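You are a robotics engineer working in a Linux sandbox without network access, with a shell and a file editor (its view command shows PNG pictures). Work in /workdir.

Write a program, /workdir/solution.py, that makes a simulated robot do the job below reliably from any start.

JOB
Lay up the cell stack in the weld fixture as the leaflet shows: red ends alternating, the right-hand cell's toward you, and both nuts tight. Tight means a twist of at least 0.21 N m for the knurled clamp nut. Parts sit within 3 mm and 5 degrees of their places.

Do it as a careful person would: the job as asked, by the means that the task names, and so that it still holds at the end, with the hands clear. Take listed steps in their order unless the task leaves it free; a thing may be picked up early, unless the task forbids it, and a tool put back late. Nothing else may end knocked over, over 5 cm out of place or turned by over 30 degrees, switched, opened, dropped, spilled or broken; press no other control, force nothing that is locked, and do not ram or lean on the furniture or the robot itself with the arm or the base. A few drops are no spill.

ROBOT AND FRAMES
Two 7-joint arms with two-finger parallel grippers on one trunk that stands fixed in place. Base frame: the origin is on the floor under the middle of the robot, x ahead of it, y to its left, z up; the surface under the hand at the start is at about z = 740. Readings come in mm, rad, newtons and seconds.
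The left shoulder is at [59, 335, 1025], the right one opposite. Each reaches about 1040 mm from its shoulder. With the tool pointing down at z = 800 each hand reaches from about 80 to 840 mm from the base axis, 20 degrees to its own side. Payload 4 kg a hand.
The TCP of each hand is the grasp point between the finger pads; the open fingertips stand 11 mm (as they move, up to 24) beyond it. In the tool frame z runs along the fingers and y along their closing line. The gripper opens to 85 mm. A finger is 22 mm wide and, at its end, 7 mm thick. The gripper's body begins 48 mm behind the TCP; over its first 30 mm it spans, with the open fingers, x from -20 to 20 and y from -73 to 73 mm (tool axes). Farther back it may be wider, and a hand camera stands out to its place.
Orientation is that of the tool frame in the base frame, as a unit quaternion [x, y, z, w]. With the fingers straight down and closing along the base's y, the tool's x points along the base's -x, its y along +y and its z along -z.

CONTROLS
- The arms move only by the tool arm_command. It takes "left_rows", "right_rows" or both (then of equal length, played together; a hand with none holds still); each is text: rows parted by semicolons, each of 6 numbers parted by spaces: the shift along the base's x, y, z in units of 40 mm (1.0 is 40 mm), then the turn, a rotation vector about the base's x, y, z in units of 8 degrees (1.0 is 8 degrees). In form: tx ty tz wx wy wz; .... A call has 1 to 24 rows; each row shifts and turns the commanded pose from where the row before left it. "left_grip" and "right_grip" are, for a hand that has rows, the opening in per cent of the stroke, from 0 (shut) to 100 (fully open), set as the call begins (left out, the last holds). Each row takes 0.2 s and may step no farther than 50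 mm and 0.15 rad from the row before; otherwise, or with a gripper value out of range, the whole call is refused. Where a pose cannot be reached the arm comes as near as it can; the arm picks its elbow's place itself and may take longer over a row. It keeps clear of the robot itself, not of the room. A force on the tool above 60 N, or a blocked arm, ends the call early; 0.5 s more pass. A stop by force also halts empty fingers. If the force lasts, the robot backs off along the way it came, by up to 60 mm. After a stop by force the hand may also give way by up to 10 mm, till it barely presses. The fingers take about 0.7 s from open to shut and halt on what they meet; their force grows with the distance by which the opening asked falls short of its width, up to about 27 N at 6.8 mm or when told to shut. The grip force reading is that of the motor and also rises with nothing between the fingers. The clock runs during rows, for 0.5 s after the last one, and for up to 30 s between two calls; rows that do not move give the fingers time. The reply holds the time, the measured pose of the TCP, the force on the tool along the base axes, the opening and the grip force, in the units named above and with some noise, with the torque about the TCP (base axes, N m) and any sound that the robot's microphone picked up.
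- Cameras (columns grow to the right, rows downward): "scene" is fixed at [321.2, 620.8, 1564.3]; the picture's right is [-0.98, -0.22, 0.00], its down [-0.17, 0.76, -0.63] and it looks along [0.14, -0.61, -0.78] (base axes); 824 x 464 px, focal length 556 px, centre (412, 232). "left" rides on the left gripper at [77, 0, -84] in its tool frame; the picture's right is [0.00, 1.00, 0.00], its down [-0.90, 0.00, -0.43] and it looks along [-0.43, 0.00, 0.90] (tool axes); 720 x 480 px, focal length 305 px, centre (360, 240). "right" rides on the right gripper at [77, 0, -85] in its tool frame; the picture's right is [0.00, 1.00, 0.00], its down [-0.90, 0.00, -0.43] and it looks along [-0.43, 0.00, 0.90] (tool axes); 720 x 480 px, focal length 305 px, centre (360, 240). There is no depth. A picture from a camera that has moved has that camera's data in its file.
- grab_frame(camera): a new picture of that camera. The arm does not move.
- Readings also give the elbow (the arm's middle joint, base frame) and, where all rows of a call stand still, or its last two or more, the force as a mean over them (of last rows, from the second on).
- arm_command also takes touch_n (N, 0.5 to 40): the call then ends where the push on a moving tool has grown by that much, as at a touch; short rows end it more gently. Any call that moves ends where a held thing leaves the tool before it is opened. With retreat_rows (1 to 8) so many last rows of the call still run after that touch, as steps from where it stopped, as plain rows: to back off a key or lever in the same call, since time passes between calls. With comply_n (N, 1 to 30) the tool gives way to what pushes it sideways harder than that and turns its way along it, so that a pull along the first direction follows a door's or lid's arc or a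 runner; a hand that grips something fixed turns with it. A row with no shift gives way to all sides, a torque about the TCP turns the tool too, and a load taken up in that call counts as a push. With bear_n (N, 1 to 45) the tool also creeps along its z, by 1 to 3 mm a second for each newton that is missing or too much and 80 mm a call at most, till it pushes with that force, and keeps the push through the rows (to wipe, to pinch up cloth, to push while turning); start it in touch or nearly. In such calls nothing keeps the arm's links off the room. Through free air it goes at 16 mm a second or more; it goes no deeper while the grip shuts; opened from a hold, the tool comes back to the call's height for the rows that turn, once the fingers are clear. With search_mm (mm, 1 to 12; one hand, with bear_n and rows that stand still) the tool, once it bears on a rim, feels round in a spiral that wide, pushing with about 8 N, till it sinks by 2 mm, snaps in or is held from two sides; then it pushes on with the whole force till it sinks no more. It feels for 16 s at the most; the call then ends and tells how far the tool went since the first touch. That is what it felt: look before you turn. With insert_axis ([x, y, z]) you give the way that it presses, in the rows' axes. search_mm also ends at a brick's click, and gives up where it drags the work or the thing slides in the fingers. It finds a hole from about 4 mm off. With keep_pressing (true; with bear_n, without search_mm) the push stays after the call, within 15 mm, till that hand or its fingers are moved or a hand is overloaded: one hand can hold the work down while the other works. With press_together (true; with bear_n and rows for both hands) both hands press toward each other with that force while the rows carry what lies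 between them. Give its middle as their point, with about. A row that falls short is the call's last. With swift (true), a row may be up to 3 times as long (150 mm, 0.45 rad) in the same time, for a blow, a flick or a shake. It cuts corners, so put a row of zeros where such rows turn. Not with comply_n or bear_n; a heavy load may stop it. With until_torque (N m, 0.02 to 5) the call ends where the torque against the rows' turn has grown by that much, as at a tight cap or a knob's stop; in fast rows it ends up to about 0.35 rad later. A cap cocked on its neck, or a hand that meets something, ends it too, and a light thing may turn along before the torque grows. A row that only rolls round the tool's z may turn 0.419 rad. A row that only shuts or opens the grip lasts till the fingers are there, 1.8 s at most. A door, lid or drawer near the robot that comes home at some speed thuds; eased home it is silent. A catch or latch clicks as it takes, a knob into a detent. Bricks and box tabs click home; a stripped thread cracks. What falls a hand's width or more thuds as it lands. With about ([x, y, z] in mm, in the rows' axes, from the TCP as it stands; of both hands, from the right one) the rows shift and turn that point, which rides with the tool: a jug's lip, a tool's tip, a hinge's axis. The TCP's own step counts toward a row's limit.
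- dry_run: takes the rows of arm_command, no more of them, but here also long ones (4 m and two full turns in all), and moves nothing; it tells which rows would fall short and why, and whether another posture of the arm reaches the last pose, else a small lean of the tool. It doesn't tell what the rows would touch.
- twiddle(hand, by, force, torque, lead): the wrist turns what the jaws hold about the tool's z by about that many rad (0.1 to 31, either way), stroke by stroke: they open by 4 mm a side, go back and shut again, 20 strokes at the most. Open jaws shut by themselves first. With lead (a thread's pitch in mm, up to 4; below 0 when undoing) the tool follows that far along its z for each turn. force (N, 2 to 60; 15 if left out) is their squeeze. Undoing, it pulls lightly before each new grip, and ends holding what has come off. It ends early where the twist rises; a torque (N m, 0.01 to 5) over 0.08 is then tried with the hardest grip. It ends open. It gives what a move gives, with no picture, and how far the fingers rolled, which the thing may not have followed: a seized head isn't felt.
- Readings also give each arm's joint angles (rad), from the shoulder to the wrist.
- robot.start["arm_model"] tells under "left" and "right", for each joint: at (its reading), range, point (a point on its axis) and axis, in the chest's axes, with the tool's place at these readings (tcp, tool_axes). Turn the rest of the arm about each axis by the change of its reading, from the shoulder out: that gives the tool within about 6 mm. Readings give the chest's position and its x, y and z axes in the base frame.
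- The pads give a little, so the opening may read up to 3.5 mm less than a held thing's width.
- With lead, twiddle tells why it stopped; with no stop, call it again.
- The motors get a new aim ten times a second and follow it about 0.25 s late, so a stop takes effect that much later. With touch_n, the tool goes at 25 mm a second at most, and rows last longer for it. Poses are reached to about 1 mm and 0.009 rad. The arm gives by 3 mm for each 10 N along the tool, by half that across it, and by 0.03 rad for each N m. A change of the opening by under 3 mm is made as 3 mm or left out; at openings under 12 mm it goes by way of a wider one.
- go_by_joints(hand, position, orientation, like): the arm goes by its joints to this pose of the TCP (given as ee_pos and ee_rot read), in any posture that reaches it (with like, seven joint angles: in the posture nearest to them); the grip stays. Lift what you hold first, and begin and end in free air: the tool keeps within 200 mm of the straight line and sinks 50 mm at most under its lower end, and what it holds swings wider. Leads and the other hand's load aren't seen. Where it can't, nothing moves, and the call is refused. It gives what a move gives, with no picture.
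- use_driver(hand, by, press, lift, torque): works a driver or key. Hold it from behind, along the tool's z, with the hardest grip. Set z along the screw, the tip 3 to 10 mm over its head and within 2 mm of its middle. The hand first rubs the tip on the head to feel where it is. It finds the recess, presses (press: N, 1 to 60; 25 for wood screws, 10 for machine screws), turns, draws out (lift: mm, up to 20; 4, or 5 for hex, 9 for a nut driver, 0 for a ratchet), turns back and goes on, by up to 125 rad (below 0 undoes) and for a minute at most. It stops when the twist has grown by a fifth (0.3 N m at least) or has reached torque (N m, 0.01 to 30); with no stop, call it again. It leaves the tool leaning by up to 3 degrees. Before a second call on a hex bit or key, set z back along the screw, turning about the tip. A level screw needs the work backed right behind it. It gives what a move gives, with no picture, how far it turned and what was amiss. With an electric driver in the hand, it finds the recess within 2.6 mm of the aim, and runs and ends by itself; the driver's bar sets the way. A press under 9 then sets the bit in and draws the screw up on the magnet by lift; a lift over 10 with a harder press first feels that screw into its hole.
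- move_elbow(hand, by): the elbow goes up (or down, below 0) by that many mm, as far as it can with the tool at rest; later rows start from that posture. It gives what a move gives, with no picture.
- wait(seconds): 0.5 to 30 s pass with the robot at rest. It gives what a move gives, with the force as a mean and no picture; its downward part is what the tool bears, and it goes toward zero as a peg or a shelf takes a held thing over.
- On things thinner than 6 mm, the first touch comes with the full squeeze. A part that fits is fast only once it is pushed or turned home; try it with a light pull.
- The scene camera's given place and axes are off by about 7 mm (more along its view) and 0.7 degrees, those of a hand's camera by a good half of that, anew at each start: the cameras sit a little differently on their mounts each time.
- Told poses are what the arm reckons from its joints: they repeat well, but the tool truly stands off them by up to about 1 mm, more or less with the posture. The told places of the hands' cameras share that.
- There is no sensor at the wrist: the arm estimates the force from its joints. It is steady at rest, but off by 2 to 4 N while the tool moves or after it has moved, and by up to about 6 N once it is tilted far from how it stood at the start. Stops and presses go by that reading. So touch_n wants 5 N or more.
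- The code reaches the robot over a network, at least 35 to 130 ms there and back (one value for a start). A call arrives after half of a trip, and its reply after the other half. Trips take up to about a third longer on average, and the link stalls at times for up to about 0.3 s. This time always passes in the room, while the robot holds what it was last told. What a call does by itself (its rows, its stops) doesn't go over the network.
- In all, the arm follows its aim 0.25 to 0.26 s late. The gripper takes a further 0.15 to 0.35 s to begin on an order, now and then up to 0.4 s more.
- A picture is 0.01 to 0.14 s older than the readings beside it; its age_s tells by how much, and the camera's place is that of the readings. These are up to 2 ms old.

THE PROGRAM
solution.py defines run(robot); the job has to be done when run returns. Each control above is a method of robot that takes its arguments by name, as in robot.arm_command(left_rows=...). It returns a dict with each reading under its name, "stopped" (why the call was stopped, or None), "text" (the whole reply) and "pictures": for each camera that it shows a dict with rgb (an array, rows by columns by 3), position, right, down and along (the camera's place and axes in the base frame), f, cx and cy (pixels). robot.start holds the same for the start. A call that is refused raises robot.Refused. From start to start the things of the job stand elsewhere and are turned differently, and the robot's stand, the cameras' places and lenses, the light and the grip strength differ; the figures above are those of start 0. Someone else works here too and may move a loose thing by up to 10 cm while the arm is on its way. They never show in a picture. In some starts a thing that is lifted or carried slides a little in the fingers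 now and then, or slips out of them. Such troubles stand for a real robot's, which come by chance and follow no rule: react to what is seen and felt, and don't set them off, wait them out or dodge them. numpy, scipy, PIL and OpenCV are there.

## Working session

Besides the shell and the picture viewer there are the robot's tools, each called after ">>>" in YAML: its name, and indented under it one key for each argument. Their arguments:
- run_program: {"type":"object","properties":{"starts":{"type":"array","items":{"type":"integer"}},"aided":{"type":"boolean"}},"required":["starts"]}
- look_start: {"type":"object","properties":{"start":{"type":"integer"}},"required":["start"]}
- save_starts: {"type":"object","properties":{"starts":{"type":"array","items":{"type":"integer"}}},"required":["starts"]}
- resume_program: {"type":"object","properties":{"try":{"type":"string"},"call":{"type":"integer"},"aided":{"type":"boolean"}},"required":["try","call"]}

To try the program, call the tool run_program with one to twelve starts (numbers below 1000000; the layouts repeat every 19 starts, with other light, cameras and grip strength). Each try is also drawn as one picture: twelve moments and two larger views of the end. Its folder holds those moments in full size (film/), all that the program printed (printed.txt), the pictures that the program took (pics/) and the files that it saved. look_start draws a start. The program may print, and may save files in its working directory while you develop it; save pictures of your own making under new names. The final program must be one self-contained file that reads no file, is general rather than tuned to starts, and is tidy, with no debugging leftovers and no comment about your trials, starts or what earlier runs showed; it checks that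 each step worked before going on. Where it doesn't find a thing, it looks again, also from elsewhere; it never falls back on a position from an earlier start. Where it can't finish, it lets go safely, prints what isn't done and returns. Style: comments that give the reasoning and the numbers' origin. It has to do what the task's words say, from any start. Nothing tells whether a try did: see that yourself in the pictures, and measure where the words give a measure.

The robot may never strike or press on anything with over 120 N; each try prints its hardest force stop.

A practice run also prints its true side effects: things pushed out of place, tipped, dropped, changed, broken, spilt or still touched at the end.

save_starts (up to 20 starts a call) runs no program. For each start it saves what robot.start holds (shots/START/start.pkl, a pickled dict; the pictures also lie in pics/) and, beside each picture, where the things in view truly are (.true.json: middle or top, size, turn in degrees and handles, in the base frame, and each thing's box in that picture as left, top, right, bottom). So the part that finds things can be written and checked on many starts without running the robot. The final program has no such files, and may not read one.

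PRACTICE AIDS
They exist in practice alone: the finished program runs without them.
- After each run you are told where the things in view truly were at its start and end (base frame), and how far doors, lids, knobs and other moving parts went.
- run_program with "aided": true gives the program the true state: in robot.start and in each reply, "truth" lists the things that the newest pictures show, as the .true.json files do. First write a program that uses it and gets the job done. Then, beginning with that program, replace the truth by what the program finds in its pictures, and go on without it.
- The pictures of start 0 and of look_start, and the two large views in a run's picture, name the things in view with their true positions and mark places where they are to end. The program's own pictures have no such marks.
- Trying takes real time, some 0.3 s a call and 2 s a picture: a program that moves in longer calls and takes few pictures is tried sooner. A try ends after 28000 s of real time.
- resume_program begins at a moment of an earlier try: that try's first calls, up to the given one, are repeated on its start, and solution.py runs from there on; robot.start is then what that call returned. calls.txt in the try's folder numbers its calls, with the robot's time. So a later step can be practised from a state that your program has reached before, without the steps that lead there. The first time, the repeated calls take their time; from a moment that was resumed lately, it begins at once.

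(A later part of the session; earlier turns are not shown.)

```bash
cd /workdir/dev; cat p80_job.py
```

```text
# ---------------------------------------------------------------- the job

class Job:
    def __init__(self, robot):
        self.robot = robot
        self.hands = [Hand(robot, 'right'), Hand(robot, 'left')]
        self.bench = Bench()
        self.steps = make_steps()
        self.places = [place for step in self.steps for place in step]
        self.fixture = None
        self.busy = None        # the hand that is out over the bench
        self.move = None        # the move that it is making

    # ------------------------------------------------------------ looking round

    def park(self, hand):
        hand.travel(stance([330, 400 * hand.sign, 1050, 0, 0, 50 * hand.sign]), OPEN)

    def use(self, hand):
        """Only one hand is over the bench at a time."""
        for other in self.hands:
            if other is not hand and self.busy in (other, None):
                self.park(other)
        self.busy = hand

    def look(self, hand, target, height, yaw, lean=0.0):
        """A picture of a point. It is of use even if the arm doesn't quite get there."""
        self.use(hand)
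        for more in range(0, 200, 30):
            T = hand.overlooking(target, height + more, yaw, lean)
            if not self.bench.of(LEAFLET) or clearance([T], (OPEN,), solids(self.bench.others())) > 8:
                break
        with contextlib.suppress(Trouble):
            hand.travel(T, OPEN)
        return hand.picture()

    def spot_fixture(self, views):
        """The fixture's rough pose from these pictures, or else from new ones of the bench."""
        stations = [(hand, np.array([x, 150 * hand.sign, BENCH_Z])) for x in (550, 400, 700) for hand in self.hands]
        while True:
            found = [one for view in views for one in guesses(view, FIXTURE, BENCH_Z, np.arange(-28, 29, 4), 1)]
            log('spot', [(round(s, 2), show(T)) for s, T in found])  # dbg
            if found:
                return max(found, key=lambda one: one[0])[1]
            if not stations:
                raise Trouble('the weld fixture is not to be seen')
            views = [self.look(*stations.pop(0), 380, 0)]

    def calibrate(self, hand, T):
        """Measures a hand's camera against the fixture, seen from three sides. A right fit
        meets about 0.7 of the edges."""
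        for turn in (0, 15, 30):
            views = [self.look(hand, carry(T, (0, 0, 30)), 260, hand.sign * (yaw + turn), lean)
                     for yaw, lean in ((5, 15), (90, 0), (180, -20))]
            errors, T, quality = calibrate(views, self.spot_fixture(views[::-1][:1 + turn]))
            log('calibrated', hand.side, errors, quality, show(T))  # dbg
            if quality > 0.5:
                break
        else:
            raise Trouble('the weld fixture could not be measured')
        if self.fixture is None:
            self.fixture = Thing(FIXTURE, pose((*T[:2, 3], BENCH_Z), yaw_of(T)), loose=False)
            self.bench.things.append(self.fixture)
        hand.errors = np.r_[errors, self.fixture.pose[:3, 3] - T[:3, 3]]
        for view in views:
            view.correct(hand.errors)
        return views

    def sweep(self, hand, turn=0):
        """Pictures of a hand's half of the bench: behind the fixture, the rack, and the front."""
        s, middle = hand.sign, self.fixture.pose[:3, 3]
        back, front = ((200, 420), (420, 170)) if s > 0 else ((0, -260), (-290, -60))
        stations = [((120, y, 0), 320, 180 - turn, -22) for y in back] + [((40, 270 * s, 50), 290, 5 + turn, 0)]
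        stations += [((-150, y, 0), 320, 5 + turn, -8) for y in front]
        return [self.look(hand, middle + at, height, s * yaw, lean) for at, height, yaw, lean in stations]

    def survey(self):
        T = self.spot_fixture([View(self.robot.start['pictures'][hand.side], OPEN, hand.errors) for hand in self.hands])
        views = []
        for hand in self.hands:
            views += self.calibrate(hand, T) + self.sweep(hand)
            T = self.fixture.pose
        self.bench.take_in(views)
        for rack in RACKS:
            self.bench.add_rack(rack, views)
        self.bench.add_leaflet(T)
        for hand in self.hands:
            hand.far_x = T[0, 3] + 120

    def search_round(self, kind, near):
        """Looks at a spot from four sides for a missing thing, standing or fallen. A true sighting
        of a fallen one scores 0.3 to 0.6, others up to 0.2; one far off the spot is looked at again."""
        for last in (False, True):
            hand = min(self.hands, key=lambda hand: norm(hand.shoulder - near) - 120 * (hand is self.busy))
            views = [self.look(hand, near, 280, hand.sign * yaw, 11) for yaw in (275, 185, 95, 5)]
            self.bench.take_in(views)
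            if kind not in self.bench.missing():
                return
            score, thing = fallen_sighting(views, kind, self.bench, near, 180)
            log('  sighting', kind.name, near, round(score, 2), show(thing.pose), 'TRUTH', true_near(views[-1].truth, kind, thing.pose) or true_all(views[-1].truth, kind))  # dbg
            if score > 0.26 and (last or norm(thing.middle[:2] - near[:2]) < 70):
                self.bench.things.append(thing)
                return
            if score < 0.15:
                return
            near = np.r_[thing.middle[:2], BENCH_Z]

    def search(self, kind):
        """Looks for a missing thing where one was lost, and then all over the bench."""
        bench = self.bench
        while bench.lost[kind] and kind in bench.missing():
            self.search_round(kind, bench.lost[kind].pop())
        for turn in (0, 70):
            if kind in bench.missing():
                views = [view for hand in self.hands for view in self.sweep(hand, turn)]
                bench.take_in(views)
                for spot in hunches(views, kind, bench):
                    if kind in bench.missing():
                        self.search_round(kind, spot)
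        bench.lost[kind].clear()

    # ------------------------------------------------------------ taking up

    def inspect(self, move):
        """Looks at a standing thing from close above, and tells whether all there is as was planned for."""
        hand, thing = move.hand, move.thing
        before, known = thing.pose, list(self.bench.things)
        yaw = hand.numbers(pick_pose(hand, move.grasp, before))[5]
        # From a little to one side, a tall thing shows its face, and with that its lean.
        aside = pose(yaw=yaw)[:3, 1] * (55 if thing.kind.height > 50 else 0)
        aside *= np.sign(aside @ (hand.shoulder - thing.top))
        thing.views = [self.look(hand, thing.top + aside, 200, yaw, min(max(move.grasp.lean, -12), 12))]
        self.bench.check(thing.views[0], thing)
        self.bench.take_in(thing.views)
        change = inv(before) @ thing.pose
        log('  inspect', self.bench.things == known, show(change))  # dbg
        return self.bench.things == known and norm(change[:3, 3]) < 5 and norm(turn_of(change)) < 5

    def approach(self, move):
        """Brings the open fingers close to a thing, and measures it once more from there."""
        hand, grasp, thing = move.hand, move.grasp, move.thing
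        kind, views = thing.kind, thing.views
        self.bench.stir(thing)
        hand.travel(pick_pose(hand, grasp, thing.pose) @ grasp.way[0], opening(grasp.width, PICK_PLAY))
        close = hand.picture()
        spread = (1.5, 1.5, 1.5, 1, 1, 1) if move.rescue else known_spread(kind)
        T, edges = settle([*views, close], kind, thing.pose, spread, 2.5, self.bench.others(thing))
        log('  hover', edges, round(colour_at(close, kind, T, True), 2), show(inv(thing.pose) @ T), show(T))  # dbg
        if not move.rescue and edges[-1] * colour_at(close, kind, T, alone=True) < 0.25:
            raise Trouble('the %s is no longer where it was' % kind.name)
        thing.pose = move.origin = T

    def grab(self, move):
        """Feels the open fingers round a thing, and shuts them."""
        hand, grasp, thing = move.hand, move.grasp, move.thing
        tool = pick_pose(hand, grasp, thing.pose)
        way = [tool @ step for step in grasp.way]
        hand.move(way[0] @ pose(-3 * grasp.out))
        for n, goal in enumerate(way[1:]):
            if hand.feel(goal, 15.0 if n else 7.0) and (inv(goal) @ hand.tool)[:3, 3] @ grasp.out > 2.5:
                self.bench.snags.append(tool)
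                hand.move(way[0])
                raise Trouble('the fingers met something beside the %s' % thing.kind.name)
            log('  way', bool(hand.reply['stopped']), show(inv(goal) @ hand.tool), hand.force) if move.rescue else 0  # dbg
        if grasp.sink and not hand.reply['stopped']:
            hand.feel(way[-1] @ pose(-grasp.sink * grasp.out), 5.0, 1.0)
        hand.grip(0)
        log('  gripped', hand.width, hand.reply[hand.side + '_finger_force'], hand.force, show(inv(tool) @ hand.tool))  # dbg
        # On these hard things the pads give by 1 mm at the most; a bridge may also turn between them.
        if not -(4 if thing.kind is BRIDGE else 2) < hand.width - grasp.width < 2.5:
            self.bench.snags.append(tool)
            hand.grip(opening(grasp.width, PICK_PLAY))
            hand.move(way[0])
            raise Trouble('the fingers did not shut on the %s as they should' % thing.kind.name)
        # The pads square the thing up, so only its place and its pitch between them are left open.
        T = inv(thing.pose @ grasp.frame) @ hand.tool
        hand.hold = grasp.frame @ pose((T[0, 3], 0, T[2, 3]), pitch=math.degrees(math.atan2(-T[0, 2], -T[2, 2]))) @ DOWN
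        hand.load, hand.held_width, thing.loose = thing, hand.width, False
        note('gripped', move, hand.picture())  # dbg

    def lift(self, move):
        """A fallen thing may be caught under something, so it is lifted by feel."""
        hand, thing = move.hand, move.thing
        if not move.rescue:
            hand.move(shifted(hand.aim, 30 * Z), 10.0)
            return
        planner, start = Planner(self.hands, self.bench, thing), hand.aim
        if hand.feel(shifted(start, planner.way_out(move.grasp)), 16 + 10 * thing.kind.mass):
            self.bench.snags.append(start)
            hand.feel(start)
            self.let_go(move, move.origin)
            raise Trouble('the %s is caught on something' % thing.kind.name)
        note('lifted', move, hand.picture())  # dbg
        move.origin = planner.refuge(hand, move.grasp, move.origin)

    def stand_up(self, move):
        """Tips a lying cell upright, bearing down a little so that its foot stays on the mat."""
        hand, arc = move.hand, rising(move.origin)
        hand.follow([hand.aim] + [shifted(T @ hand.hold, -min(n / 2, 1.5) * Z) for n, T in enumerate(arc)])
        self.let_go(move, arc[-1])

    def shove(self, thing):
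        """Pushes a thing that the fingers can't get round, if there is a way to."""
        for cost, hand, width, first, last in Planner(self.hands, self.bench, thing).pushes()[:12]:
            self.use(hand)
            if hand.allows([hand.aloft(first), first, last, hand.aloft(last)]):
                log('SHOVE', thing.kind.name, hand.side, round(cost, 1), width, hand.numbers(first), hand.numbers(last))  # dbg
                self.bench.snags.append(first)
                self.bench.stir(thing)
                hand.travel(shifted(first, 30 * Z), width)
                if not hand.feel(first):
                    hand.feel(last, 14 + 10 * thing.kind.mass)
                log('  shoved', hand.reply['stopped'], hand.numbers(hand.aim), hand.force)  # dbg
                thing.pose = shifted(thing.pose, (hand.aim - first)[:3, 3] * (1, 1, 0))
                hand.move(shifted(hand.aim, 6 * unit((first - last)[:3, 3])), 8.0)
                hand.move(hand.aloft(hand.aim), 15.0)
                return

    # ------------------------------------------------------------ handing over

    def meet(self, move):
        """Holds the thing out where the other hand can take it, and gives that hand's move."""
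        giver, taker = move.hand, self.hands[move.hand is self.hands[0]]
        planner = Planner(self.hands, self.bench, move.thing)
        for _, T, taking in planner.meetings(giver, giver.hold, giver.width, planner.takings(taker, move.place))[:12]:
            take, leave = T @ taking.grasp.pose, taking.goal @ taking.grasp.pose
            log('  meeting', show(T), gshow(taking.grasp), giver.numbers(T @ giver.hold), taker.numbers(take))  # dbg
            if giver.allows([giver.aloft(giver.aim), T @ giver.hold]):
                giver.travel(T @ giver.hold)
                if taker.allows([take @ pose((0, 0, -100)), take]):
                    taking.origin = planner.refuge(taker, taking.grasp, move.origin)
                    return taking
        raise Trouble('the %s could not be handed over' % move.thing.kind.name)

    def hand_over(self, move):
        """Gives the thing to the other hand. As it may have swung in the first one, it is
        measured from there and from two places on the other's way."""
        taking = self.meet(move)
        giver, taker, thing, grasp = move.hand, taking.hand, move.thing, taking.grasp
        views, fingers = [giver.picture()], [(make_fingers(giver.width), giver.tool)]
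        take = thing.pose @ grasp.pose
        aside = -60 * np.sign((inv(take) @ giver.tool @ pose((0, 0, -100)))[1, 3])
        try:
            for step, reach in ((pose((0, aside, -100)), 10), (grasp.way[0] @ pose(10 * grasp.out), 3)):
                taker.move(thing.pose @ grasp.pose @ step, width=grasp.width + 20)
                views.append(taker.picture())
                thing.pose, edges = tumbled_fit(views, thing.kind, thing.pose, reach, fingers)
                log('  offered', round(edges, 2), show(inv(giver.tool @ inv(giver.hold)) @ thing.pose), 'TRUTH', true_near(views[-1].truth, thing.kind, thing.pose))  # dbg
            giver.hold = inv(thing.pose) @ giver.tool
            self.grab(taking)
        except Trouble:
            self.withdraw(taker)
            raise
        self.busy, self.move, giver.load = taker, taking, None
        giver.grip(opening(move.grasp.width, 20))
        self.withdraw(giver)
        return taking

    def withdraw(self, hand):
        hand.move(hand.aim @ pose((0, 0, -100)), 15.0)
        self.park(hand)

    # ------------------------------------------------------------ setting down

    def gauge(self, move, view):
        """Measures how the thing sits in the fingers."""
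        hand, thing = move.hand, move.thing
        T = held_pose(view, thing.kind, thing.pose, move.grasp.frame)
        log('  in hand', show(inv(thing.pose @ move.grasp.frame) @ T @ move.grasp.frame), 'w', hand.width)  # dbg
        note('gauge', move, view, out=T)  # dbg
        thing.pose, hand.hold = T, inv(T) @ view.tool

    def sight(self, move):
        """Takes a picture, and from it measures both the thing and its goal, so that the
        camera's and the arm's errors drop out. The busbars go by the carrier's windows."""
        view = move.hand.picture()
        # Close over the comb, a sheet's foot can't be told from the slot behind it.
        if move.thing.kind not in SHEETS:
            self.gauge(move, view)
        anchor = self.bench.of(CARRIER)[0] if move.thing.kind in BUSBARS else self.fixture
        T, (edges,) = settle([view], anchor.kind, anchor.pose, (1, 1, 1, 0.1, 0.1, 0.2), 2, self.bench.others(anchor),
                             pose(carry(anchor.pose, (0, 0, 60 * (anchor.kind is FIXTURE)))))
        seen = T @ inv(self.fixture.pose @ pose((0, 0, CARRIER_Z * (anchor.kind is CARRIER)))) @ move.goal
        log('  anchor', round(edges, 2), show(inv(move.goal) @ seen), 'miss', show(inv(seen) @ move.thing.pose))  # dbg
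        return seen

    def let_go(self, move, T, loose=True):
        """Opens the fingers from a thing that is to rest at T, and draws them off it."""
        hand, grasp = move.hand, move.grasp
        move.thing.pose, move.thing.loose, hand.load = T, loose, None
        hand.grip(opening(grasp.width, PUT_PLAY))
        hand.move(hand.aim @ pose((grasp.depth + 10) * grasp.out), 8.0)

    def set_down(self, move, T):
        """Sets a thing on the mat, or back in its rack, and lets go when that bears it."""
        hand = move.hand
        hand.travel(shifted(T @ hand.hold, 45 * Z))
        self.gauge(move, hand.picture())
        hand.move(shifted(T @ hand.hold, 35 * Z))
        hand.feel(shifted(T @ hand.hold, -4 * Z))
        log('  set down', show(inv(T) @ hand.tool @ inv(hand.hold)), hand.force)  # dbg
        self.let_go(move, T)

    def line_up(self, move, offset):
        """Brings the thing to just over its guides, and gives its goal as seen from there."""
        hand, entry = move.hand, move.place.entry
        # A sheet first stops where the camera sees its foot against the fixture's plain floor.
        first = (move.goal @ move.grasp.frame)[:3, :3] @ ((35, 0, 30) if move.thing.kind in SHEETS else (0, 0, 20))
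        hand.travel(shifted(move.goal @ hand.hold, first + entry * Z))
        self.gauge(move, hand.picture())
        seen = shifted(move.goal, offset)
        # Small moves end up to 1 mm off, so it closes in till one ends well.
        for height in (12, 8, 5, 3):
            hand.move(shifted(seen @ hand.hold, (entry + height) * Z))
            seen = shifted(self.sight(move), offset)
            miss = inv(seen) @ move.thing.pose
            if height < 12 and norm(miss[:2, 3]) < 0.5 and tilt_of(miss) < 0.5:
                break
        return seen

    def insert(self, move):
        """Feeds a thing into its place by feel. If it catches, it is lifted, measured again and
        tried a little to one side."""
        hand, place, kind = move.hand, move.place, move.thing.kind
        obstacles = solids(self.bench.others(move.thing))
        widths = move.grasp.width, opening(move.grasp.width, PUT_PLAY)
        for dx, dy in ((0, 0), (0, 0), (0, 0.8), (0, -0.8), (1, 0), (-1, 0)):
            seen = self.line_up(move, (dx, dy, 0))
            # Beside a neighbour the fingers can't follow a cell to the floor; it slides the last bit.
            short = next((z for z in range(25) if kind is not CELL
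                          or clearance([shifted(move.goal @ hand.hold, z * Z)], widths, obstacles) > 1), 25)
            hand.feel(shifted(seen @ hand.hold, (short or -3) * Z), 8.0)
            left = (inv(seen) @ hand.tool @ inv(hand.hold))[2, 3]
            log('  fed', bool(hand.reply['stopped']), 'short', short, show(inv(seen) @ hand.tool @ inv(hand.hold)), hand.force)  # dbg
            if left < short + min(place.entry / 2, 6):
                break
            log('  CAUGHT'); hand.picture()  # dbg
            hand.move(shifted(hand.aim, (place.entry + 20 - left) * Z), 8.0)
        else:
            raise Trouble('the %s did not go in' % place.name)
        place.move = move
        if kind is NUT:
            self.tighten(move)
        self.let_go(move, shifted(move.goal, -place.thread * Z), loose=False)

    def twiddle(self, hand, by, torque):
        """Turns a nut down, and tells whether the twist rose. The stud is M8, so 1.25 mm a turn."""
        hand.note(self.robot.twiddle(hand=hand.side, by=by, force=20, torque=torque, lead=1.25))
        hand.aim = hand.tool
        log('  twiddle', torque, hand.reply.get('fingers rolled'), hand.reply['stopped'], hand.numbers(hand.aim))  # dbg
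        return bool(hand.reply['stopped'])

    def tighten(self, move):
        """Spins a nut down till it stops twice running at 0.3 N m. As the wrist's reading of a twist
        can be 0.2 N m off, it then gets a last turn up to 0.45 N m or till the pads slip."""
        hand, stops = move.hand, []
        hand.load = None
        tight = shifted(move.goal @ move.grasp.pose, -move.place.thread * Z)
        while len(stops) < 8 and stops[-2:] != [True, True]:
            stops.append(self.twiddle(hand, 31, 0.3))
            # The open fingers go back onto the stud's axis, 3 mm up for the turns of the next call.
            level = pose(tight[:3, 3] + 3 * Z, yaw_of(hand.aim)) @ DOWN
            hand.follow([hand.aim, level, level])
        self.twiddle(hand, 1.5, 0.45)
        hand.unwind()

    def press(self, move):
        """Pushes a thing that stands proud down into its guides, one finger each side of its middle."""
        hand, thing = move.hand, move.thing
        tools = [thing.pose @ pose((0, 0, thing.kind.height + fingertip(45)), yaw_of(move.grasp.side) + turn) @ DOWN
                 for turn in (90, -90)]
        tool = min(tools, key=lambda tool: strain(hand, tool, thing.kind))
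        hand.travel(shifted(tool, 8 * Z), 45)
        hand.feel(shifted(tool, (move.goal[2, 3] - thing.pose[2, 3] - 4) * Z), 14.0)
        hand.move(shifted(hand.aim, 25 * Z))

    def seated(self, move):
        """Looks whether a thing sits in its place, and measures it."""
        hand, thing, place = move.hand, move.thing, move.place
        seat = min(place.seats(self.fixture.pose), key=lambda T: norm(turn_of(inv(T) @ thing.pose)))
        self.use(hand)
        yaw = hand.numbers(hand.aim if thing.kind is NUT else move.goal @ move.grasp.pose)[5]
        thing.views = [self.look(hand, thing.top + pose(yaw=yaw)[:3, 1] * aside, 170, yaw) for aside in (-45, 45)]
        return self.bench.seated(thing, seat, place.entry + place.thread)

    def confirm(self, move):
        """Checks a thing in its place, and helps it home if it stands proud. If it doesn't get
        there, it counts as loose again."""
        place, thing = move.place, move.thing
        for attempt in range(3):
            if self.seated(move):
                thing.views = []
                return
            over = norm(thing.pose[:2, 3] - move.goal[:2, 3]) < 4
            if thing not in self.bench.things or not over or thing.kind in BUSBARS or attempt == 2:
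                break
            if thing.kind is NUT:
                move.hand.travel(thing.pose @ move.grasp.pose, opening(move.grasp.width, PICK_PLAY))
                self.tighten(move)
            else:
                self.press(move)
        place.move, thing.loose = None, True
        raise Trouble('the %s does not sit right' % place.name)

    # ------------------------------------------------------------ the steps

    def choose(self, moves):
        """The cheapest of the moves that the arm's joints allow."""
        for move in sorted(moves, key=lambda move: move.cost)[:12]:
            hand, take, leave = move.hand, pick_pose(move.hand, move.grasp, move.thing.pose), move.goal @ move.grasp.pose
            self.use(hand)
            over = shifted(leave, (move.place.entry + 15 if move.place else 15) * Z)
            if hand.allows([hand.aloft(take), take, hand.aloft(take), hand.aloft(leave), over, leave]):
                return move
            log('  not allowed', hand.side, hand.numbers(take), hand.numbers(leave))  # dbg
        return None

    def best_move(self, planners, place):
        """A move in two parts takes longer, so it is weighed only where the direct ones are awkward."""
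        moves = [move for planner in planners for move in planner.direct(place)]
        return (self.choose([move for move in moves if move.cost < AWKWARD])
                or self.choose([move for move in moves if move.cost >= AWKWARD]
                               + [move for planner in planners for move in planner.indirect(place)]))

    def plan(self, places):
        """The next move toward filling one of these places. What has fallen may be in the way of
        the rest, so it goes first if it can."""
        bench = self.bench
        if not any(place.move for place in self.places):
            for thing in hemmed_in(self.hands, bench, self.fixture.pose, self.places):
                move = self.choose(Planner(self.hands, bench, thing).staging(next(p for p in self.places if p.kind is thing.kind)))
                if move:
                    return move
        kinds = [place.kind for place in places]
        for kind in bench.missing():
            if kind in kinds and bench.lost[kind] or kind is kinds[0] and not bench.loose(kind):
                self.search(kind)
        planners = functools.lru_cache(None)(lambda thing: Planner(self.hands, bench, thing))
        for fallen, place in itertools.product((True, False), places):
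            move = self.best_move([planners(thing) for thing in bench.loose(place.kind) if thing.fallen == fallen], place)
            if move:
                return move
        found = sorted((thing for kind in kinds for thing in bench.loose(kind)), key=lambda thing: -thing.fallen * thing.middle[2])
        if not found:
            raise Trouble('no %s was found' % kinds[0].name)
        if found[0].fallen or found[0].kind not in SHEETS:
            self.shove(found[0])
        bench.forget(found[0])
        raise Trouble('the %s could not be taken as it lay' % found[0].kind.name)

    def advance(self, places):
        """Makes one move toward filling one of these places."""
        move = self.move = self.plan(places)
        log(move.place.name if move.place else 'STAGE ' + move.thing.kind.name, 'RESCUE' * move.rescue, 'RELAY' * move.relay, move.hand.side, 'cost %.1f' % move.cost, gshow(move.grasp), show(move.thing.pose), '->', show(move.goal))  # dbg
        if not move.rescue and not self.inspect(move):
            return
        self.approach(move)
        self.grab(move)
        if move.grasp.use == 'raise':
            self.stand_up(move)
            return
        self.lift(move)
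        if move.relay:
            move = self.hand_over(move)
        if move.place:
            self.insert(move)
            self.confirm(move)
        else:
            self.set_down(move, move.goal)

    def tidy_up(self):
        """After each move, done or not: what is still held is put down, and what has left the
        fingers, or lies and may have been stirred by them, will have to be found again."""
        hand, move, self.move = self.busy, self.move, None
        if hand.load and not hand.lost_load():
            with contextlib.suppress(Trouble):
                self.set_down(move, move.origin)
        if hand.load and not hand.lost_load():
            raise Trouble('the %s could not be put down' % hand.load.kind.name)
        if hand.load:
            hand.load.pose = hand.tool @ inv(hand.hold)
        for thing in [thing for thing in self.bench.things if thing is hand.load or thing.fallen and not thing.views]:
            self.bench.forget(thing)
        hand.load = None

    def work(self, step):
        """Fills the places of one step. They are all looked at again if there was trouble meanwhile,
        and in the last step, whose parts only lie in their windows."""
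        troubles, doubtful = 0, list(step) * (step is self.steps[-1])
        for _ in range(8 * len(step) + 12):
            snapshot(self)  # dbg
            places = [place for place in step if not place.move]
            if not places and not doubtful:
                return
            try:
                if places:
                    self.advance(places)
                else:
                    self.confirm(doubtful.pop().move)
            except (Trouble, self.robot.Refused) as trouble:
                print('Trouble:', trouble)
                log('TROUBLE', trouble)  # dbg
                troubles, doubtful = troubles + 1, list(step)
            self.tidy_up()
            if troubles > MOST_TROUBLES:
                break
        raise Trouble('a step could not be finished')

    def do(self):
        try:
            self.survey()
            for step in self.steps:
                self.work(step)
        except (Trouble, self.robot.Refused) as trouble:
            print('Giving up:', trouble)
        for hand in self.hands:
            with contextlib.suppress(Trouble, self.robot.Refused):
                self.park(hand)
        left = [place.name for place in self.places if not place.move]
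        print('Not in place: ' + ', '.join(left) if left else 'The stack is laid up and both nuts are tight.')


MOST_TROUBLES = 9       # in one step


def run(robot):
    robot = Recorder(robot)  # dbg
    try:  # dbg
        Job(robot).do()  # dbg
    except Exception:  # dbg
        import traceback; log(traceback.format_exc()); print('CRASH')  # dbg
    finally:  # dbg
        robot.save()  # dbg
    return  # dbg
    Job(robot).do()
```

```bash
cd /workdir/dev; cat p60_bench.py p65_fallen.py
```

```text
# ---------------------------------------------------------------- what is where

def settle(views, kind, T, spread, reach, others=(), about=None):
    """Fits a thing's pose to the edges that lie within so many mm of it in some pictures. spread
    tells how far it may shift and turn in the frame `about` (its top, unless given). Gives the
    pose and, for each picture, the share of its visible edges that are met."""
    about = T @ pose((0, 0, kind.height)) if about is None else about
    rest = inv(about) @ T
    pixels = max(3.0, reach * views[-1].f / norm(about[:3, 3] - views[-1].camera[:3, 3]))
    reaches = np.geomspace(pixels, 2, 2 + int(math.log2(pixels / 1.5)))
    x, met = fit(lambda x: [(view, kind, about @ nudge(x) @ rest, others) for view in views], spread, reaches)
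    return about @ nudge(x) @ rest, np.array([m.sum() / (len(m) + 5) for m in met])


def calibrate(views, T):
    """From pictures of the fixture at about T, taken from three sides with the fingers open:
    the errors of camera and fingers, the fixture's pose, and how well the edges are met."""
    pads, unmasked = make_open_pads(), copy.copy(views[0])
    unmasked.open = np.ones_like(unmasked.open)

    def scene(x, with_pads):
        for view in (*views, unmasked):
            view.correct(np.r_[x[:9], 0, 0, 0])
        return ([(view, FIXTURE, T @ nudge(x[9:]), ()) for view in views]
                + [(unmasked, pads, unmasked.tool, ())] * with_pads)

    # The fingers are so near that they only come within reach of the fit in its second part.
    spread = (4, 4, 6, 0.5, 0.5, 0.5, 0.7, 0.7, 0.7, 6, 6, 1, 0.1, 0.1, 3)
    x, _ = fit(lambda x: scene(x, False), spread, (14, 8, 4))
    x, met = fit(lambda x: scene(x, True), spread, (6, 3, 2), x)
    return x[:9], T @ nudge(x[9:]), min(m.sum() / (len(m) + 5) for m in met)


def loose_spread(kind):
    """Tall things may lean in or on a rack; low ones lie flat."""
    if kind.height > 50:
        return 5, 5, 4, 2.5, 1.5, 5
    return 4, 4, 1.5, 0.3, 0.3, 15 if kind.period else 1e-3


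def known_spread(kind):
    """Once a thing has been measured from several sides, a single picture may move it along the
    bench but hardly up, nor pitch it."""
    return np.array(loose_spread(kind)) * (1, 1, 0.12, 1, 0.2, 1)


def best_fit(views, kind, starts, others, spread=loose_spread):
    """The best of the fits of a loose thing from some starting poses, and its score."""
    fits = [settle(views, kind, T, spread(kind), 6, others) for T in starts]
    return max(((T, met.mean()) for T, met in fits), key=lambda one: one[1])


def edge_match(view, kind, T, others=()):
    """The share of a thing's edges that are met, with a short edge counting like a long one."""
    edges = Edges(view, kind, T, 2, others)
    return edges.met(view, T) @ edges.weights / (edges.weights.sum() + 1)


def edges_met(views, kind, T, others):
    """The share of a thing's edge points that are met, over several pictures."""
    met = np.concatenate([Edges(view, kind, T, 2, others).met(view, T) for view in views])
    return met.sum() / (len(met) + 10)


def held_pose(view, kind, T, frame):
    """The pose of a thing between the fingers, which was at T unless it has slid. The pads leave
    it free to shift and to pitch in the x-z plane of `frame`, and a round thing to turn."""
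    turn = 3 if kind in LUGS else 0.3
    about = T @ frame
    kept = settle([view], kind, T, (0.7, 0.3, 0.7, 0.2, 0.4, turn), 1.2, (), about)[0]
    fits = [(edge_match(view, kind, kept) + 0.08, kept)]

    def slide(z, pitch, spread, reach, per_mm):
        start = about @ pose((0, 0, z), pitch=pitch)
        slid = settle([view], kind, start @ inv(frame), spread, reach, (), start)[0]
        change = inv(about) @ slid @ frame
        cost = per_mm * (norm(change[:3, 3]) + 2 * norm(turn_of(change)))
        fits.append((edge_match(view, kind, slid) - cost - (change[2, 3] > 0.5), slid))

    for z in (-2, -5, -8):
        slide(z, 0, (0.7, 0.3, 3, 0.2, 1, turn), 3, 0.005)
    # A right fit meets half of the edges or more. If none does, the thing has swung far.
    if max(score for score, _ in fits) < 0.35:
        for z, pitch in itertools.product((-2, -9, -16), range(-28, 29, 7)):
            slide(z, pitch, (3, 0.3, 4, 0.2, 4, turn), 5, 0.002)
    log('  held', ['%.2f' % s for s, _ in fits], show(inv(about) @ max(fits[1:], key=lambda one: one[0])[1] @ frame))  # dbg
    return max(fits, key=lambda one: one[0])[1]


def sightings(view, kind, others):
    """Things of a kind in one picture, as (score, pose). True ones score 0.55 to 0.8 where they
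    are seen well, look-alikes up to 0.4."""
    # Between two turns that are tried, the farthest patch moves by about 6 mm.
    radius = max(np.abs(points[:, :2]).max() for _, points in kind.patches)
    yaws = np.linspace(0, kind.period, max(1, math.ceil(kind.period * radius / 340)), endpoint=False)
    foot = BENCH_Z + RACK_FLOOR * {SEPARATOR: 1, PLATE: 1, CELL: 0.6}.get(kind, 0)      # a cell may be out of its rack
    found = []
    for _, T in guesses(view, kind, foot, yaws, kind.count + 2):
        # A lug's foot is nearly square, so colours can't tell its turn.
        turns = (0, 45, 90, 135) if kind in (RED_LUG, BLACK_LUG) else (0,)
        T, edges = best_fit([view], kind, [T @ pose(yaw=turn) for turn in turns], others)
        found.append((edges * colour_at(view, kind, T), T))
    return found


class Thing:
    def __init__(self, kind, T, loose=True):
        self.kind, self.pose, self.loose = kind, T, loose
        self.views = []         # the pictures in which it was last measured closely

    @property
    def fallen(self):
        """Whether it is loose, and neither stands on the mat nor in or on the edge of a rack."""
        return self.loose and bool(tilt_of(self.pose) > 8 or self.pose[2, 3] > BENCH_Z + RACK_FLOOR + 5)

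    @property
    def middle(self):
        return carry(self.pose, (0, 0, self.kind.height / 2))

    @property
    def top(self):
        return carry(self.pose, (0, 0, self.kind.height))


class Bench:
    """All that is known to stand on the bench, and where its mat has been seen bare."""

    GRID = np.stack(np.meshgrid(np.arange(150, 1050, 4.0), np.arange(-700, 700, 4.0), [BENCH_Z], indexing='ij'), -1)

    def __init__(self):
        self.things = []
        self.lost = collections.defaultdict(list)       # for each kind, where some were missed
        self.snags = []         # tool poses at which the fingers failed to get round a thing
        self.bare = np.zeros(self.GRID.shape[:2], bool)

    def of(self, kind):
        return [thing for thing in self.things if thing.kind is kind]

    def loose(self, kind):
        return [thing for thing in self.of(kind) if thing.loose]

    def forget(self, thing):
        self.things.remove(thing)
        self.lost[thing.kind].append(np.r_[thing.middle[:2], BENCH_Z])

    def stir(self, thing):
        """When a thing is moved, the pictures of it and of what has fallen against it are out of date."""
        for other in self.things:
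            if other is thing or other.fallen and gap(solids([(thing.kind, thing.pose)]), solids([(other.kind, other.pose)])) < 4:
                other.views = []

    def others(self, but=None):
        return [(thing.kind, thing.pose) for thing in self.things if thing is not but]

    def snags_at(self, tool):
        return sum(1 for snag in self.snags if norm(snag[:3, 3] - tool[:3, 3]) < 15 and abs(snag[:3, 1] @ tool[:3, 1]) > 0.8)

    def is_bare(self, points):
        """Which of these points lie over mat that has been seen."""
        index = np.round((points[..., :2] - self.GRID[0, 0, 0, :2]) / 4).astype(int)
        index = np.clip(index, 0, np.array(self.bare.shape) - 1)
        return self.bare[index[..., 0], index[..., 1]]

    def add_rack(self, rack, views):
        """Tries a rack wherever two or more things would stand in its slots."""
        starts = [pose((*thing.pose[:2, 3], BENCH_Z), yaw_of(thing.pose)) @ pose((0, -y, 0))
                  for y, _, kind in rack.slots for thing in self.of(kind)]
        fits = []
        for n, T in enumerate(starts):
            if sum(norm(other[:3, 3] - T[:3, 3]) < 8 for other in starts[n:]) == 2:
                fits.append(settle(views, rack, T, (3, 2, 1e-3, 1e-3, 1e-3, 1), 4, self.others()))
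        log('  rack', [(round(e.sum(), 1), show(inv(self.things[0].pose) @ T)) for T, e in fits])  # dbg
        if fits:
            self.things.append(Thing(rack, max(fits, key=lambda one: one[1].sum())[0], loose=False))

    def add_leaflet(self, fixture):
        """The leaflet stands where its foot best fills the gap in the mat behind the fixture."""
        def points(xs, ys):
            return np.array(list(itertools.product(xs, ys, [0])), float)

        places = carry(fixture, points(range(120, 340, 4), range(-150, 150, 8)))
        inside = points((6, 40), range(-205, 206, 10))
        outside = np.r_[points([-4], range(-205, 206, 10)), points(range(5, 60, 5), (-222, 222))]
        fits = []
        for yaw in np.arange(-20, 20.1, 1.5):
            shares = [self.is_bare(places[:, None] + carry(pose(yaw=yaw), some)).mean(1) for some in (outside, inside)]
            score = shares[0] - shares[1]
            fits.append((score.max(), yaw, score.argmax()))
        _, yaw, best = max(fits)
        self.things.append(Thing(LEAFLET, pose(places[best], yaw), loose=False))

    def judges(self, view, thing):
        """Whether a picture would have to show a thing well, if it is still there."""
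        points = carry(thing.pose, np.concatenate([points for _, points in thing.kind.patches]))
        shown = view.shows(points, 5)
        for shape, T in self.others(thing):
            shown &= ~shape.hides(carry(inv(T), view.camera[:3, 3]), carry(inv(T), points), 1.0)
        return shown.mean() > 0.9 and view.looks_down_on(thing.top, 40)

    def refit(self, views, thing, spread=loose_spread):
        """A tall thing's foot is easily taken for an edge of its rack, so upright is tried too."""
        upright = pose(thing.top - thing.kind.height * Z, yaw_of(thing.pose))
        starts = [thing.pose, upright] if tilt_of(thing.pose) > 1 else [thing.pose]
        return best_fit(views, thing.kind, starts, self.others(thing), spread)

    def check(self, view, thing, sure=True):
        """Measures a thing that is within a few mm of where it was, or else forgets it."""
        T, edges = self.refit([view], thing, known_spread)
        if edges * colour_at(view, thing.kind, T, alone=True) < 0.3:
            log('  FORGET', thing.kind.name, show(thing.pose), edges, colour_at(view, thing.kind, T, True))  # dbg
            self.forget(thing)
        elif sure or norm(thing.top - carry(T, (0, 0, thing.kind.height))) > 3:
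            thing.pose = T

    def seated(self, thing, seat, proud):
        """Measures a thing that should be at its seat, but may stand up to so many mm proud of it.
        The job allows 3 mm and 5 degrees; a nut has to be down to within its last turn."""
        kind, views = thing.kind, thing.views
        spread = (2, 1.5, 3, 1, 1.5, 3 if kind.period else 1e-3) if kind is not NUT else (0.5, 0.5, 3, 0.3, 0.3, 1e-3)
        fits = [settle(views, kind, shifted(seat, z * Z), spread, 3, self.others(thing))
                for z in np.arange(0, min(proud, 30) + 1, 4)]
        T, edges = max(fits, key=lambda one: one[1].mean())
        miss = inv(seat) @ T
        score = edges.mean() * max(colour_at(view, kind, T, alone=True) for view in views)
        log('  seated', edges, round(score, 2), show(miss), np.array([f[1].mean() for f in fits]))  # dbg
        thing.pose = T
        if score < 0.25:
            self.forget(thing)
            return False
        return norm(miss[:2, 3]) < 2.5 and norm(turn_of(miss)) < 4.5 and miss[2, 3] < (1.2 if kind is NUT else 2.5)

    def missing(self):
        return [kind for kind in PARTS if len(self.of(kind)) < kind.count]

    def take_in(self, views):
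        """Brings the record of the standing things up to date from new pictures."""
        for view in views:
            points = self.GRID[:, :, 0]
            self.bare |= ((view.read(view.colour('bench'), view.project(points)) > 127)
                          & view.looks_down_on(points, 55))
            for thing in [thing for thing in self.things if thing.loose and not thing.fallen and self.judges(view, thing)]:
                self.check(view, thing, sure=False)
        known = len(self.things)
        for kind in self.missing():
            found = [one for view in views for one in sightings(view, kind, self.others())]
            for score, T in sorted(found, key=lambda one: -one[0]):
                if score > 0.48 and len(self.of(kind)) < kind.count and self.has_room(kind, T):
                    self.things.append(Thing(kind, T))
        # One picture leaves depth and lean rather open; several from different sides don't.
        for thing in self.things[known:]:
            some = [view for view in views if view.shows(thing.top) and view.looks_down_on(thing.top, 55)]
            thing.pose = self.refit(some or views, thing)[0]
            edges = edges_met(some or views, thing.kind, thing.pose, self.others(thing))
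            log('  new', thing.kind.name, show(thing.pose), round(edges, 2))  # dbg
            if edges < 0.35 or thing.fallen:
                self.forget(thing)

    def has_room(self, kind, T):
        """A new thing can't be inside a known one, nor be a second sighting of it. The leaflet
        may have given way."""
        top = carry(T, (0, 0, kind.height))
        return (all(norm(thing.top - top) > 20 for thing in self.of(kind))
                and gap(solids([(kind, T)]), solids([one for one in self.others() if one[0] is not LEAFLET])) > -5)


# ---------------------------------------------------------------- finding a thing that has fallen

MAT = Shape()
MAT.solid((-2000, -2000, 0), (2000, 2000, BENCH_Z))


class Clues:
    """What one picture says about a missing thing. A pixel of one of its colours counts 1 for
    it, but only 0.2 if what is known to be there has that colour too. Any other counts -1, save
    those of another missing thing, and the fixture's floor as a steel plate mirrors it."""

    def __init__(self, view, kind, bench):
        grid = np.stack(np.meshgrid(*[np.arange(1, n, 3) for n in view.size]), -1)
        eye, rays = view.camera[:3, 3], view.rays(grid.reshape(-1, 2))
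        bare = bench.is_bare(view.on_plane(grid.reshape(-1, 2), BENCH_Z))
        depths = [np.where(bare, 1e4, 2e4), np.where(bare, 2e4, 1e4)]
        depths += [other.meets(carry(inv(T), eye), rays @ T[:3, :3], 1.5) for other, T in bench.others()]
        floor = depths[2] * rays[:, 2] < BENCH_Z + FLOOR + 1 - eye[2]       # the fixture is the first thing
        depths.insert(2, np.where(floor, depths[2], np.inf))
        owner, self.depth = (np.float32(one).reshape(grid.shape[:2]).repeat(3, 0).repeat(3, 1)[:view.size[1], :view.size[0]]
                             for one in (np.argmin(depths, 0), np.min(depths, 0)))
        known = np.zeros_like(view.open)
        # Where the mat has not been seen, there may be any dull thing.
        for n, names in enumerate([('bench',), ('grey', 'dark'), ('slate',)] + [
                other.colours + ('yellow',) * (other is PLATE) for other, _ in bench.others()]):
            known = np.where(owner == n, np.max([view.colour(name) for name in names], 0), known)
        excused = [other.colours[0] for other in bench.missing() if other is not kind] + ['slate'] * (kind is PLATE)
        least = np.max([0 * view.open] + [view.colour(name) for name in excused], 0)
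        self.worth = np.float32([(np.maximum(view.colour(name) * (2 - 0.8 * known / 255), least) / 255 - 1) * view.open
                                 for name in kind.colours])
        self.obstacles = solids([(MAT, np.eye(4))] + [one for one in bench.others() if one[0] is not LEAFLET])
        # As a picture, the clues show the thing's outline and little else.
        self.view = copy.copy(view)
        self.view.image = cv2.GaussianBlur(np.maximum(self.worth.max(0), 0.2) * 100, (0, 0), 1)[..., None].repeat(3, 2)

    def at(self, points, colours):
        """The worth of points that have the colours of these numbers; 0 where they are hidden."""
        view = self.view
        seen = points @ np.float32(view.back[:3, :3].T) + np.float32(view.back[:3, 3])
        column, row = ((seen[..., i] / np.maximum(seen[..., 2], 1) * view.f + view.centre[i] + 0.5).astype(np.int32) for i in (0, 1))
        shown = (column > 0) & (column < view.size[0]) & (row > 0) & (row < view.size[1])
        column, row = column * shown, row * shown
        return self.worth[colours, row, column] * (shown & (seen[..., 2] < self.depth[row, column] + 4))


def cover(clues, kind, places, turns, strict):
    """For each pose (of the thing's middle), the worth of the picture area that its skin covers.
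    What speaks against it, and how deep it is in the bench or in other things, counts so many times."""
    colours, points, normals = (np.array(part) for part in zip(*kind.skin))
    colours = np.array([kind.colours.index(name) for name in colours])
    skin = np.float32(points - kind.height / 2 * Z) @ np.float32(turns.inv().as_matrix()) + np.float32(places[:, None])
    middle, _, half = (part[0] for part in solids([(kind, pose(-kind.height / 2 * Z))]))
    bulk = places + turns.apply(middle), turns.inv().as_matrix(), np.tile(half, (len(places), 1))
    total = strict * np.minimum(gaps(bulk, clues[0].obstacles, -2) + 2, 0) / 400
    for one in clues:
        sight, worth = one.view.camera[:3, 3] - places, one.at(skin, colours)
        area = np.maximum(turns.inv().apply(sight) @ normals.T, 0) / np.linalg.norm(sight, axis=1, keepdims=True)
        total = total + (np.where(worth < 0, strict * worth, worth) * area).mean(1) / len(clues)
    return total


def leaders(places, scores, count):
    """The numbers of the best few, of which no more than about a third are from one spot."""
    order = np.argsort(-scores)[:6 * count]
    near = np.linalg.norm(places[order, None] - places[order], axis=2) < 40
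    return order[np.argsort(np.tril(near, -1).sum(1) > count / 3, kind='stable')[:count]]


def fallen_guesses(clues, kind, near, radius):
    """Poses of any tilt at which a thing covers the most clues, best first. They are climbed
    toward from many random ones, set where the pictures agree on one of its colours."""
    chance = np.random.default_rng(0)
    places = near + chance.uniform((-radius, -radius, 2), (radius, radius, 130), (int(4 * radius ** 2), 3))
    votes = np.max([sum(one.at(np.float32(places), n) for one in clues) for n in range(len(kind.colours))], 0)
    places = np.tile(places[np.argsort(-votes)[:300]], (20, 1))
    turns = Rotation.random(len(places), chance)
    scores, size = cover(clues, kind, places, turns, 0.5), max(np.abs(point).max() for _, point, _ in kind.skin)
    for count, strict in zip(np.geomspace(400, 20, 30).astype(int), np.geomspace(0.5, 3, 30)):
        # Each pose is replaced by the best of a family of its own, which lie at all sorts of distances.
        family = leaders(places, scores, count)[:, None].repeat(2400 // count, 1)
        steps = np.geomspace(0.25, 0.005, family.size)[chance.permutation(family.size), None]
        steps[::family.shape[1]] = 0
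        places = places[family.ravel()] + chance.normal(0, 0.7 * size, (family.size, 3)) * steps
        turns = Rotation.from_rotvec(chance.normal(0, 1, (family.size, 3)) * steps) * turns[family.ravel()]
        scores = cover(clues, kind, places, turns, strict)
        best = scores.reshape(family.shape).argmax(1) + np.arange(count) * family.shape[1]
        places, turns, scores = places[best], turns[best], scores[best]
    return [nudge([*places[n], *turns[n].as_rotvec(degrees=True)]) @ pose(-kind.height / 2 * Z) for n in leaders(places, scores, 10)]


def tumbled_fit(views, kind, T, reach, others):
    """Fits a thing that may lie any way. Gives its pose and the share of its edges that are met."""
    middle = T @ pose((0, 0, kind.height / 2))
    turn = reach * (1 if kind.height > 24 else 4)
    T, _ = settle(views, kind, T, (reach, reach, reach, turn, turn, turn if kind.period else 1e-3), reach, others, middle)
    return T, edges_met(views, kind, T, others)


def fallen_sighting(views, kind, bench, near, radius):
    """The likeliest sighting of a missing thing that may lie any way: its score, and the thing."""
    clues, fits = [Clues(view, kind, bench) for view in views], []
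    middle, chance = pose(kind.height / 2 * Z), np.random.default_rng(0)

    def rate(start, reach):
        T, edges = tumbled_fit(views, kind, start, reach, bench.others())
        worth = cover(clues, kind, (T @ middle)[None, :3, 3], Rotation.from_matrix(T[None, :3, :3]), 1)[0]
        log('    ', round(edges, 2), round(worth, 2), bench.has_room(kind, T), show(T @ middle)) if VERBOSE else 0  # dbg
        fits.append((edges * max(worth, 0) ** 0.25 * (1 if bench.has_room(kind, T) else 0.4), T))
        fits.sort(key=lambda one: -one[0])

    for start in fallen_guesses(clues, kind, near, radius):
        rate(start, 3)
        rate(tumbled_fit([one.view for one in clues], kind, start, kind.height / 7, bench.others())[0], 3)
    # Colours leave the pose rather open where they are those of the background, so edges have to tell.
    for n in range(60):
        if not 0.05 < fits[0][0] < 0.45:
            break
        step = chance.normal(0, (*kind.height / np.array([5, 16, 12]), 8, 3, 3))
        rate(fits[n % 4][1] @ middle @ nudge(step) @ inv(middle), 3 + kind.height / 20)
    score, T = fits[0]
    # Sheets and nuts are the same either way up.
    thing = Thing(kind, T @ pose((0, 0, kind.height), roll=180) if kind in (*SHEETS, NUT) and T[2, 2] < 0 else T)
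    thing.views = views
    return score, thing


def hunches(views, kind, bench):
    """The three spots on the bench over which the pictures agree best on a missing thing's colour."""
    votes = np.zeros((3, *bench.bare.shape), np.float32)
    for view in views:
        clues = Clues(view, kind, bench)
        votes += [clues.at(np.float32(bench.GRID[:, :, 0] + z * Z), 0) for z in (10, 30, 60)]
    votes = cv2.GaussianBlur(np.maximum(votes.max(0), 0), (0, 0), kind.height / 25)
    for _ in range(3):
        spot = bench.GRID[np.unravel_index(votes.argmax(), votes.shape)][0]
        votes[np.linalg.norm(bench.GRID[:, :, 0] - spot, axis=2) < 120] = 0
        yield spot
```

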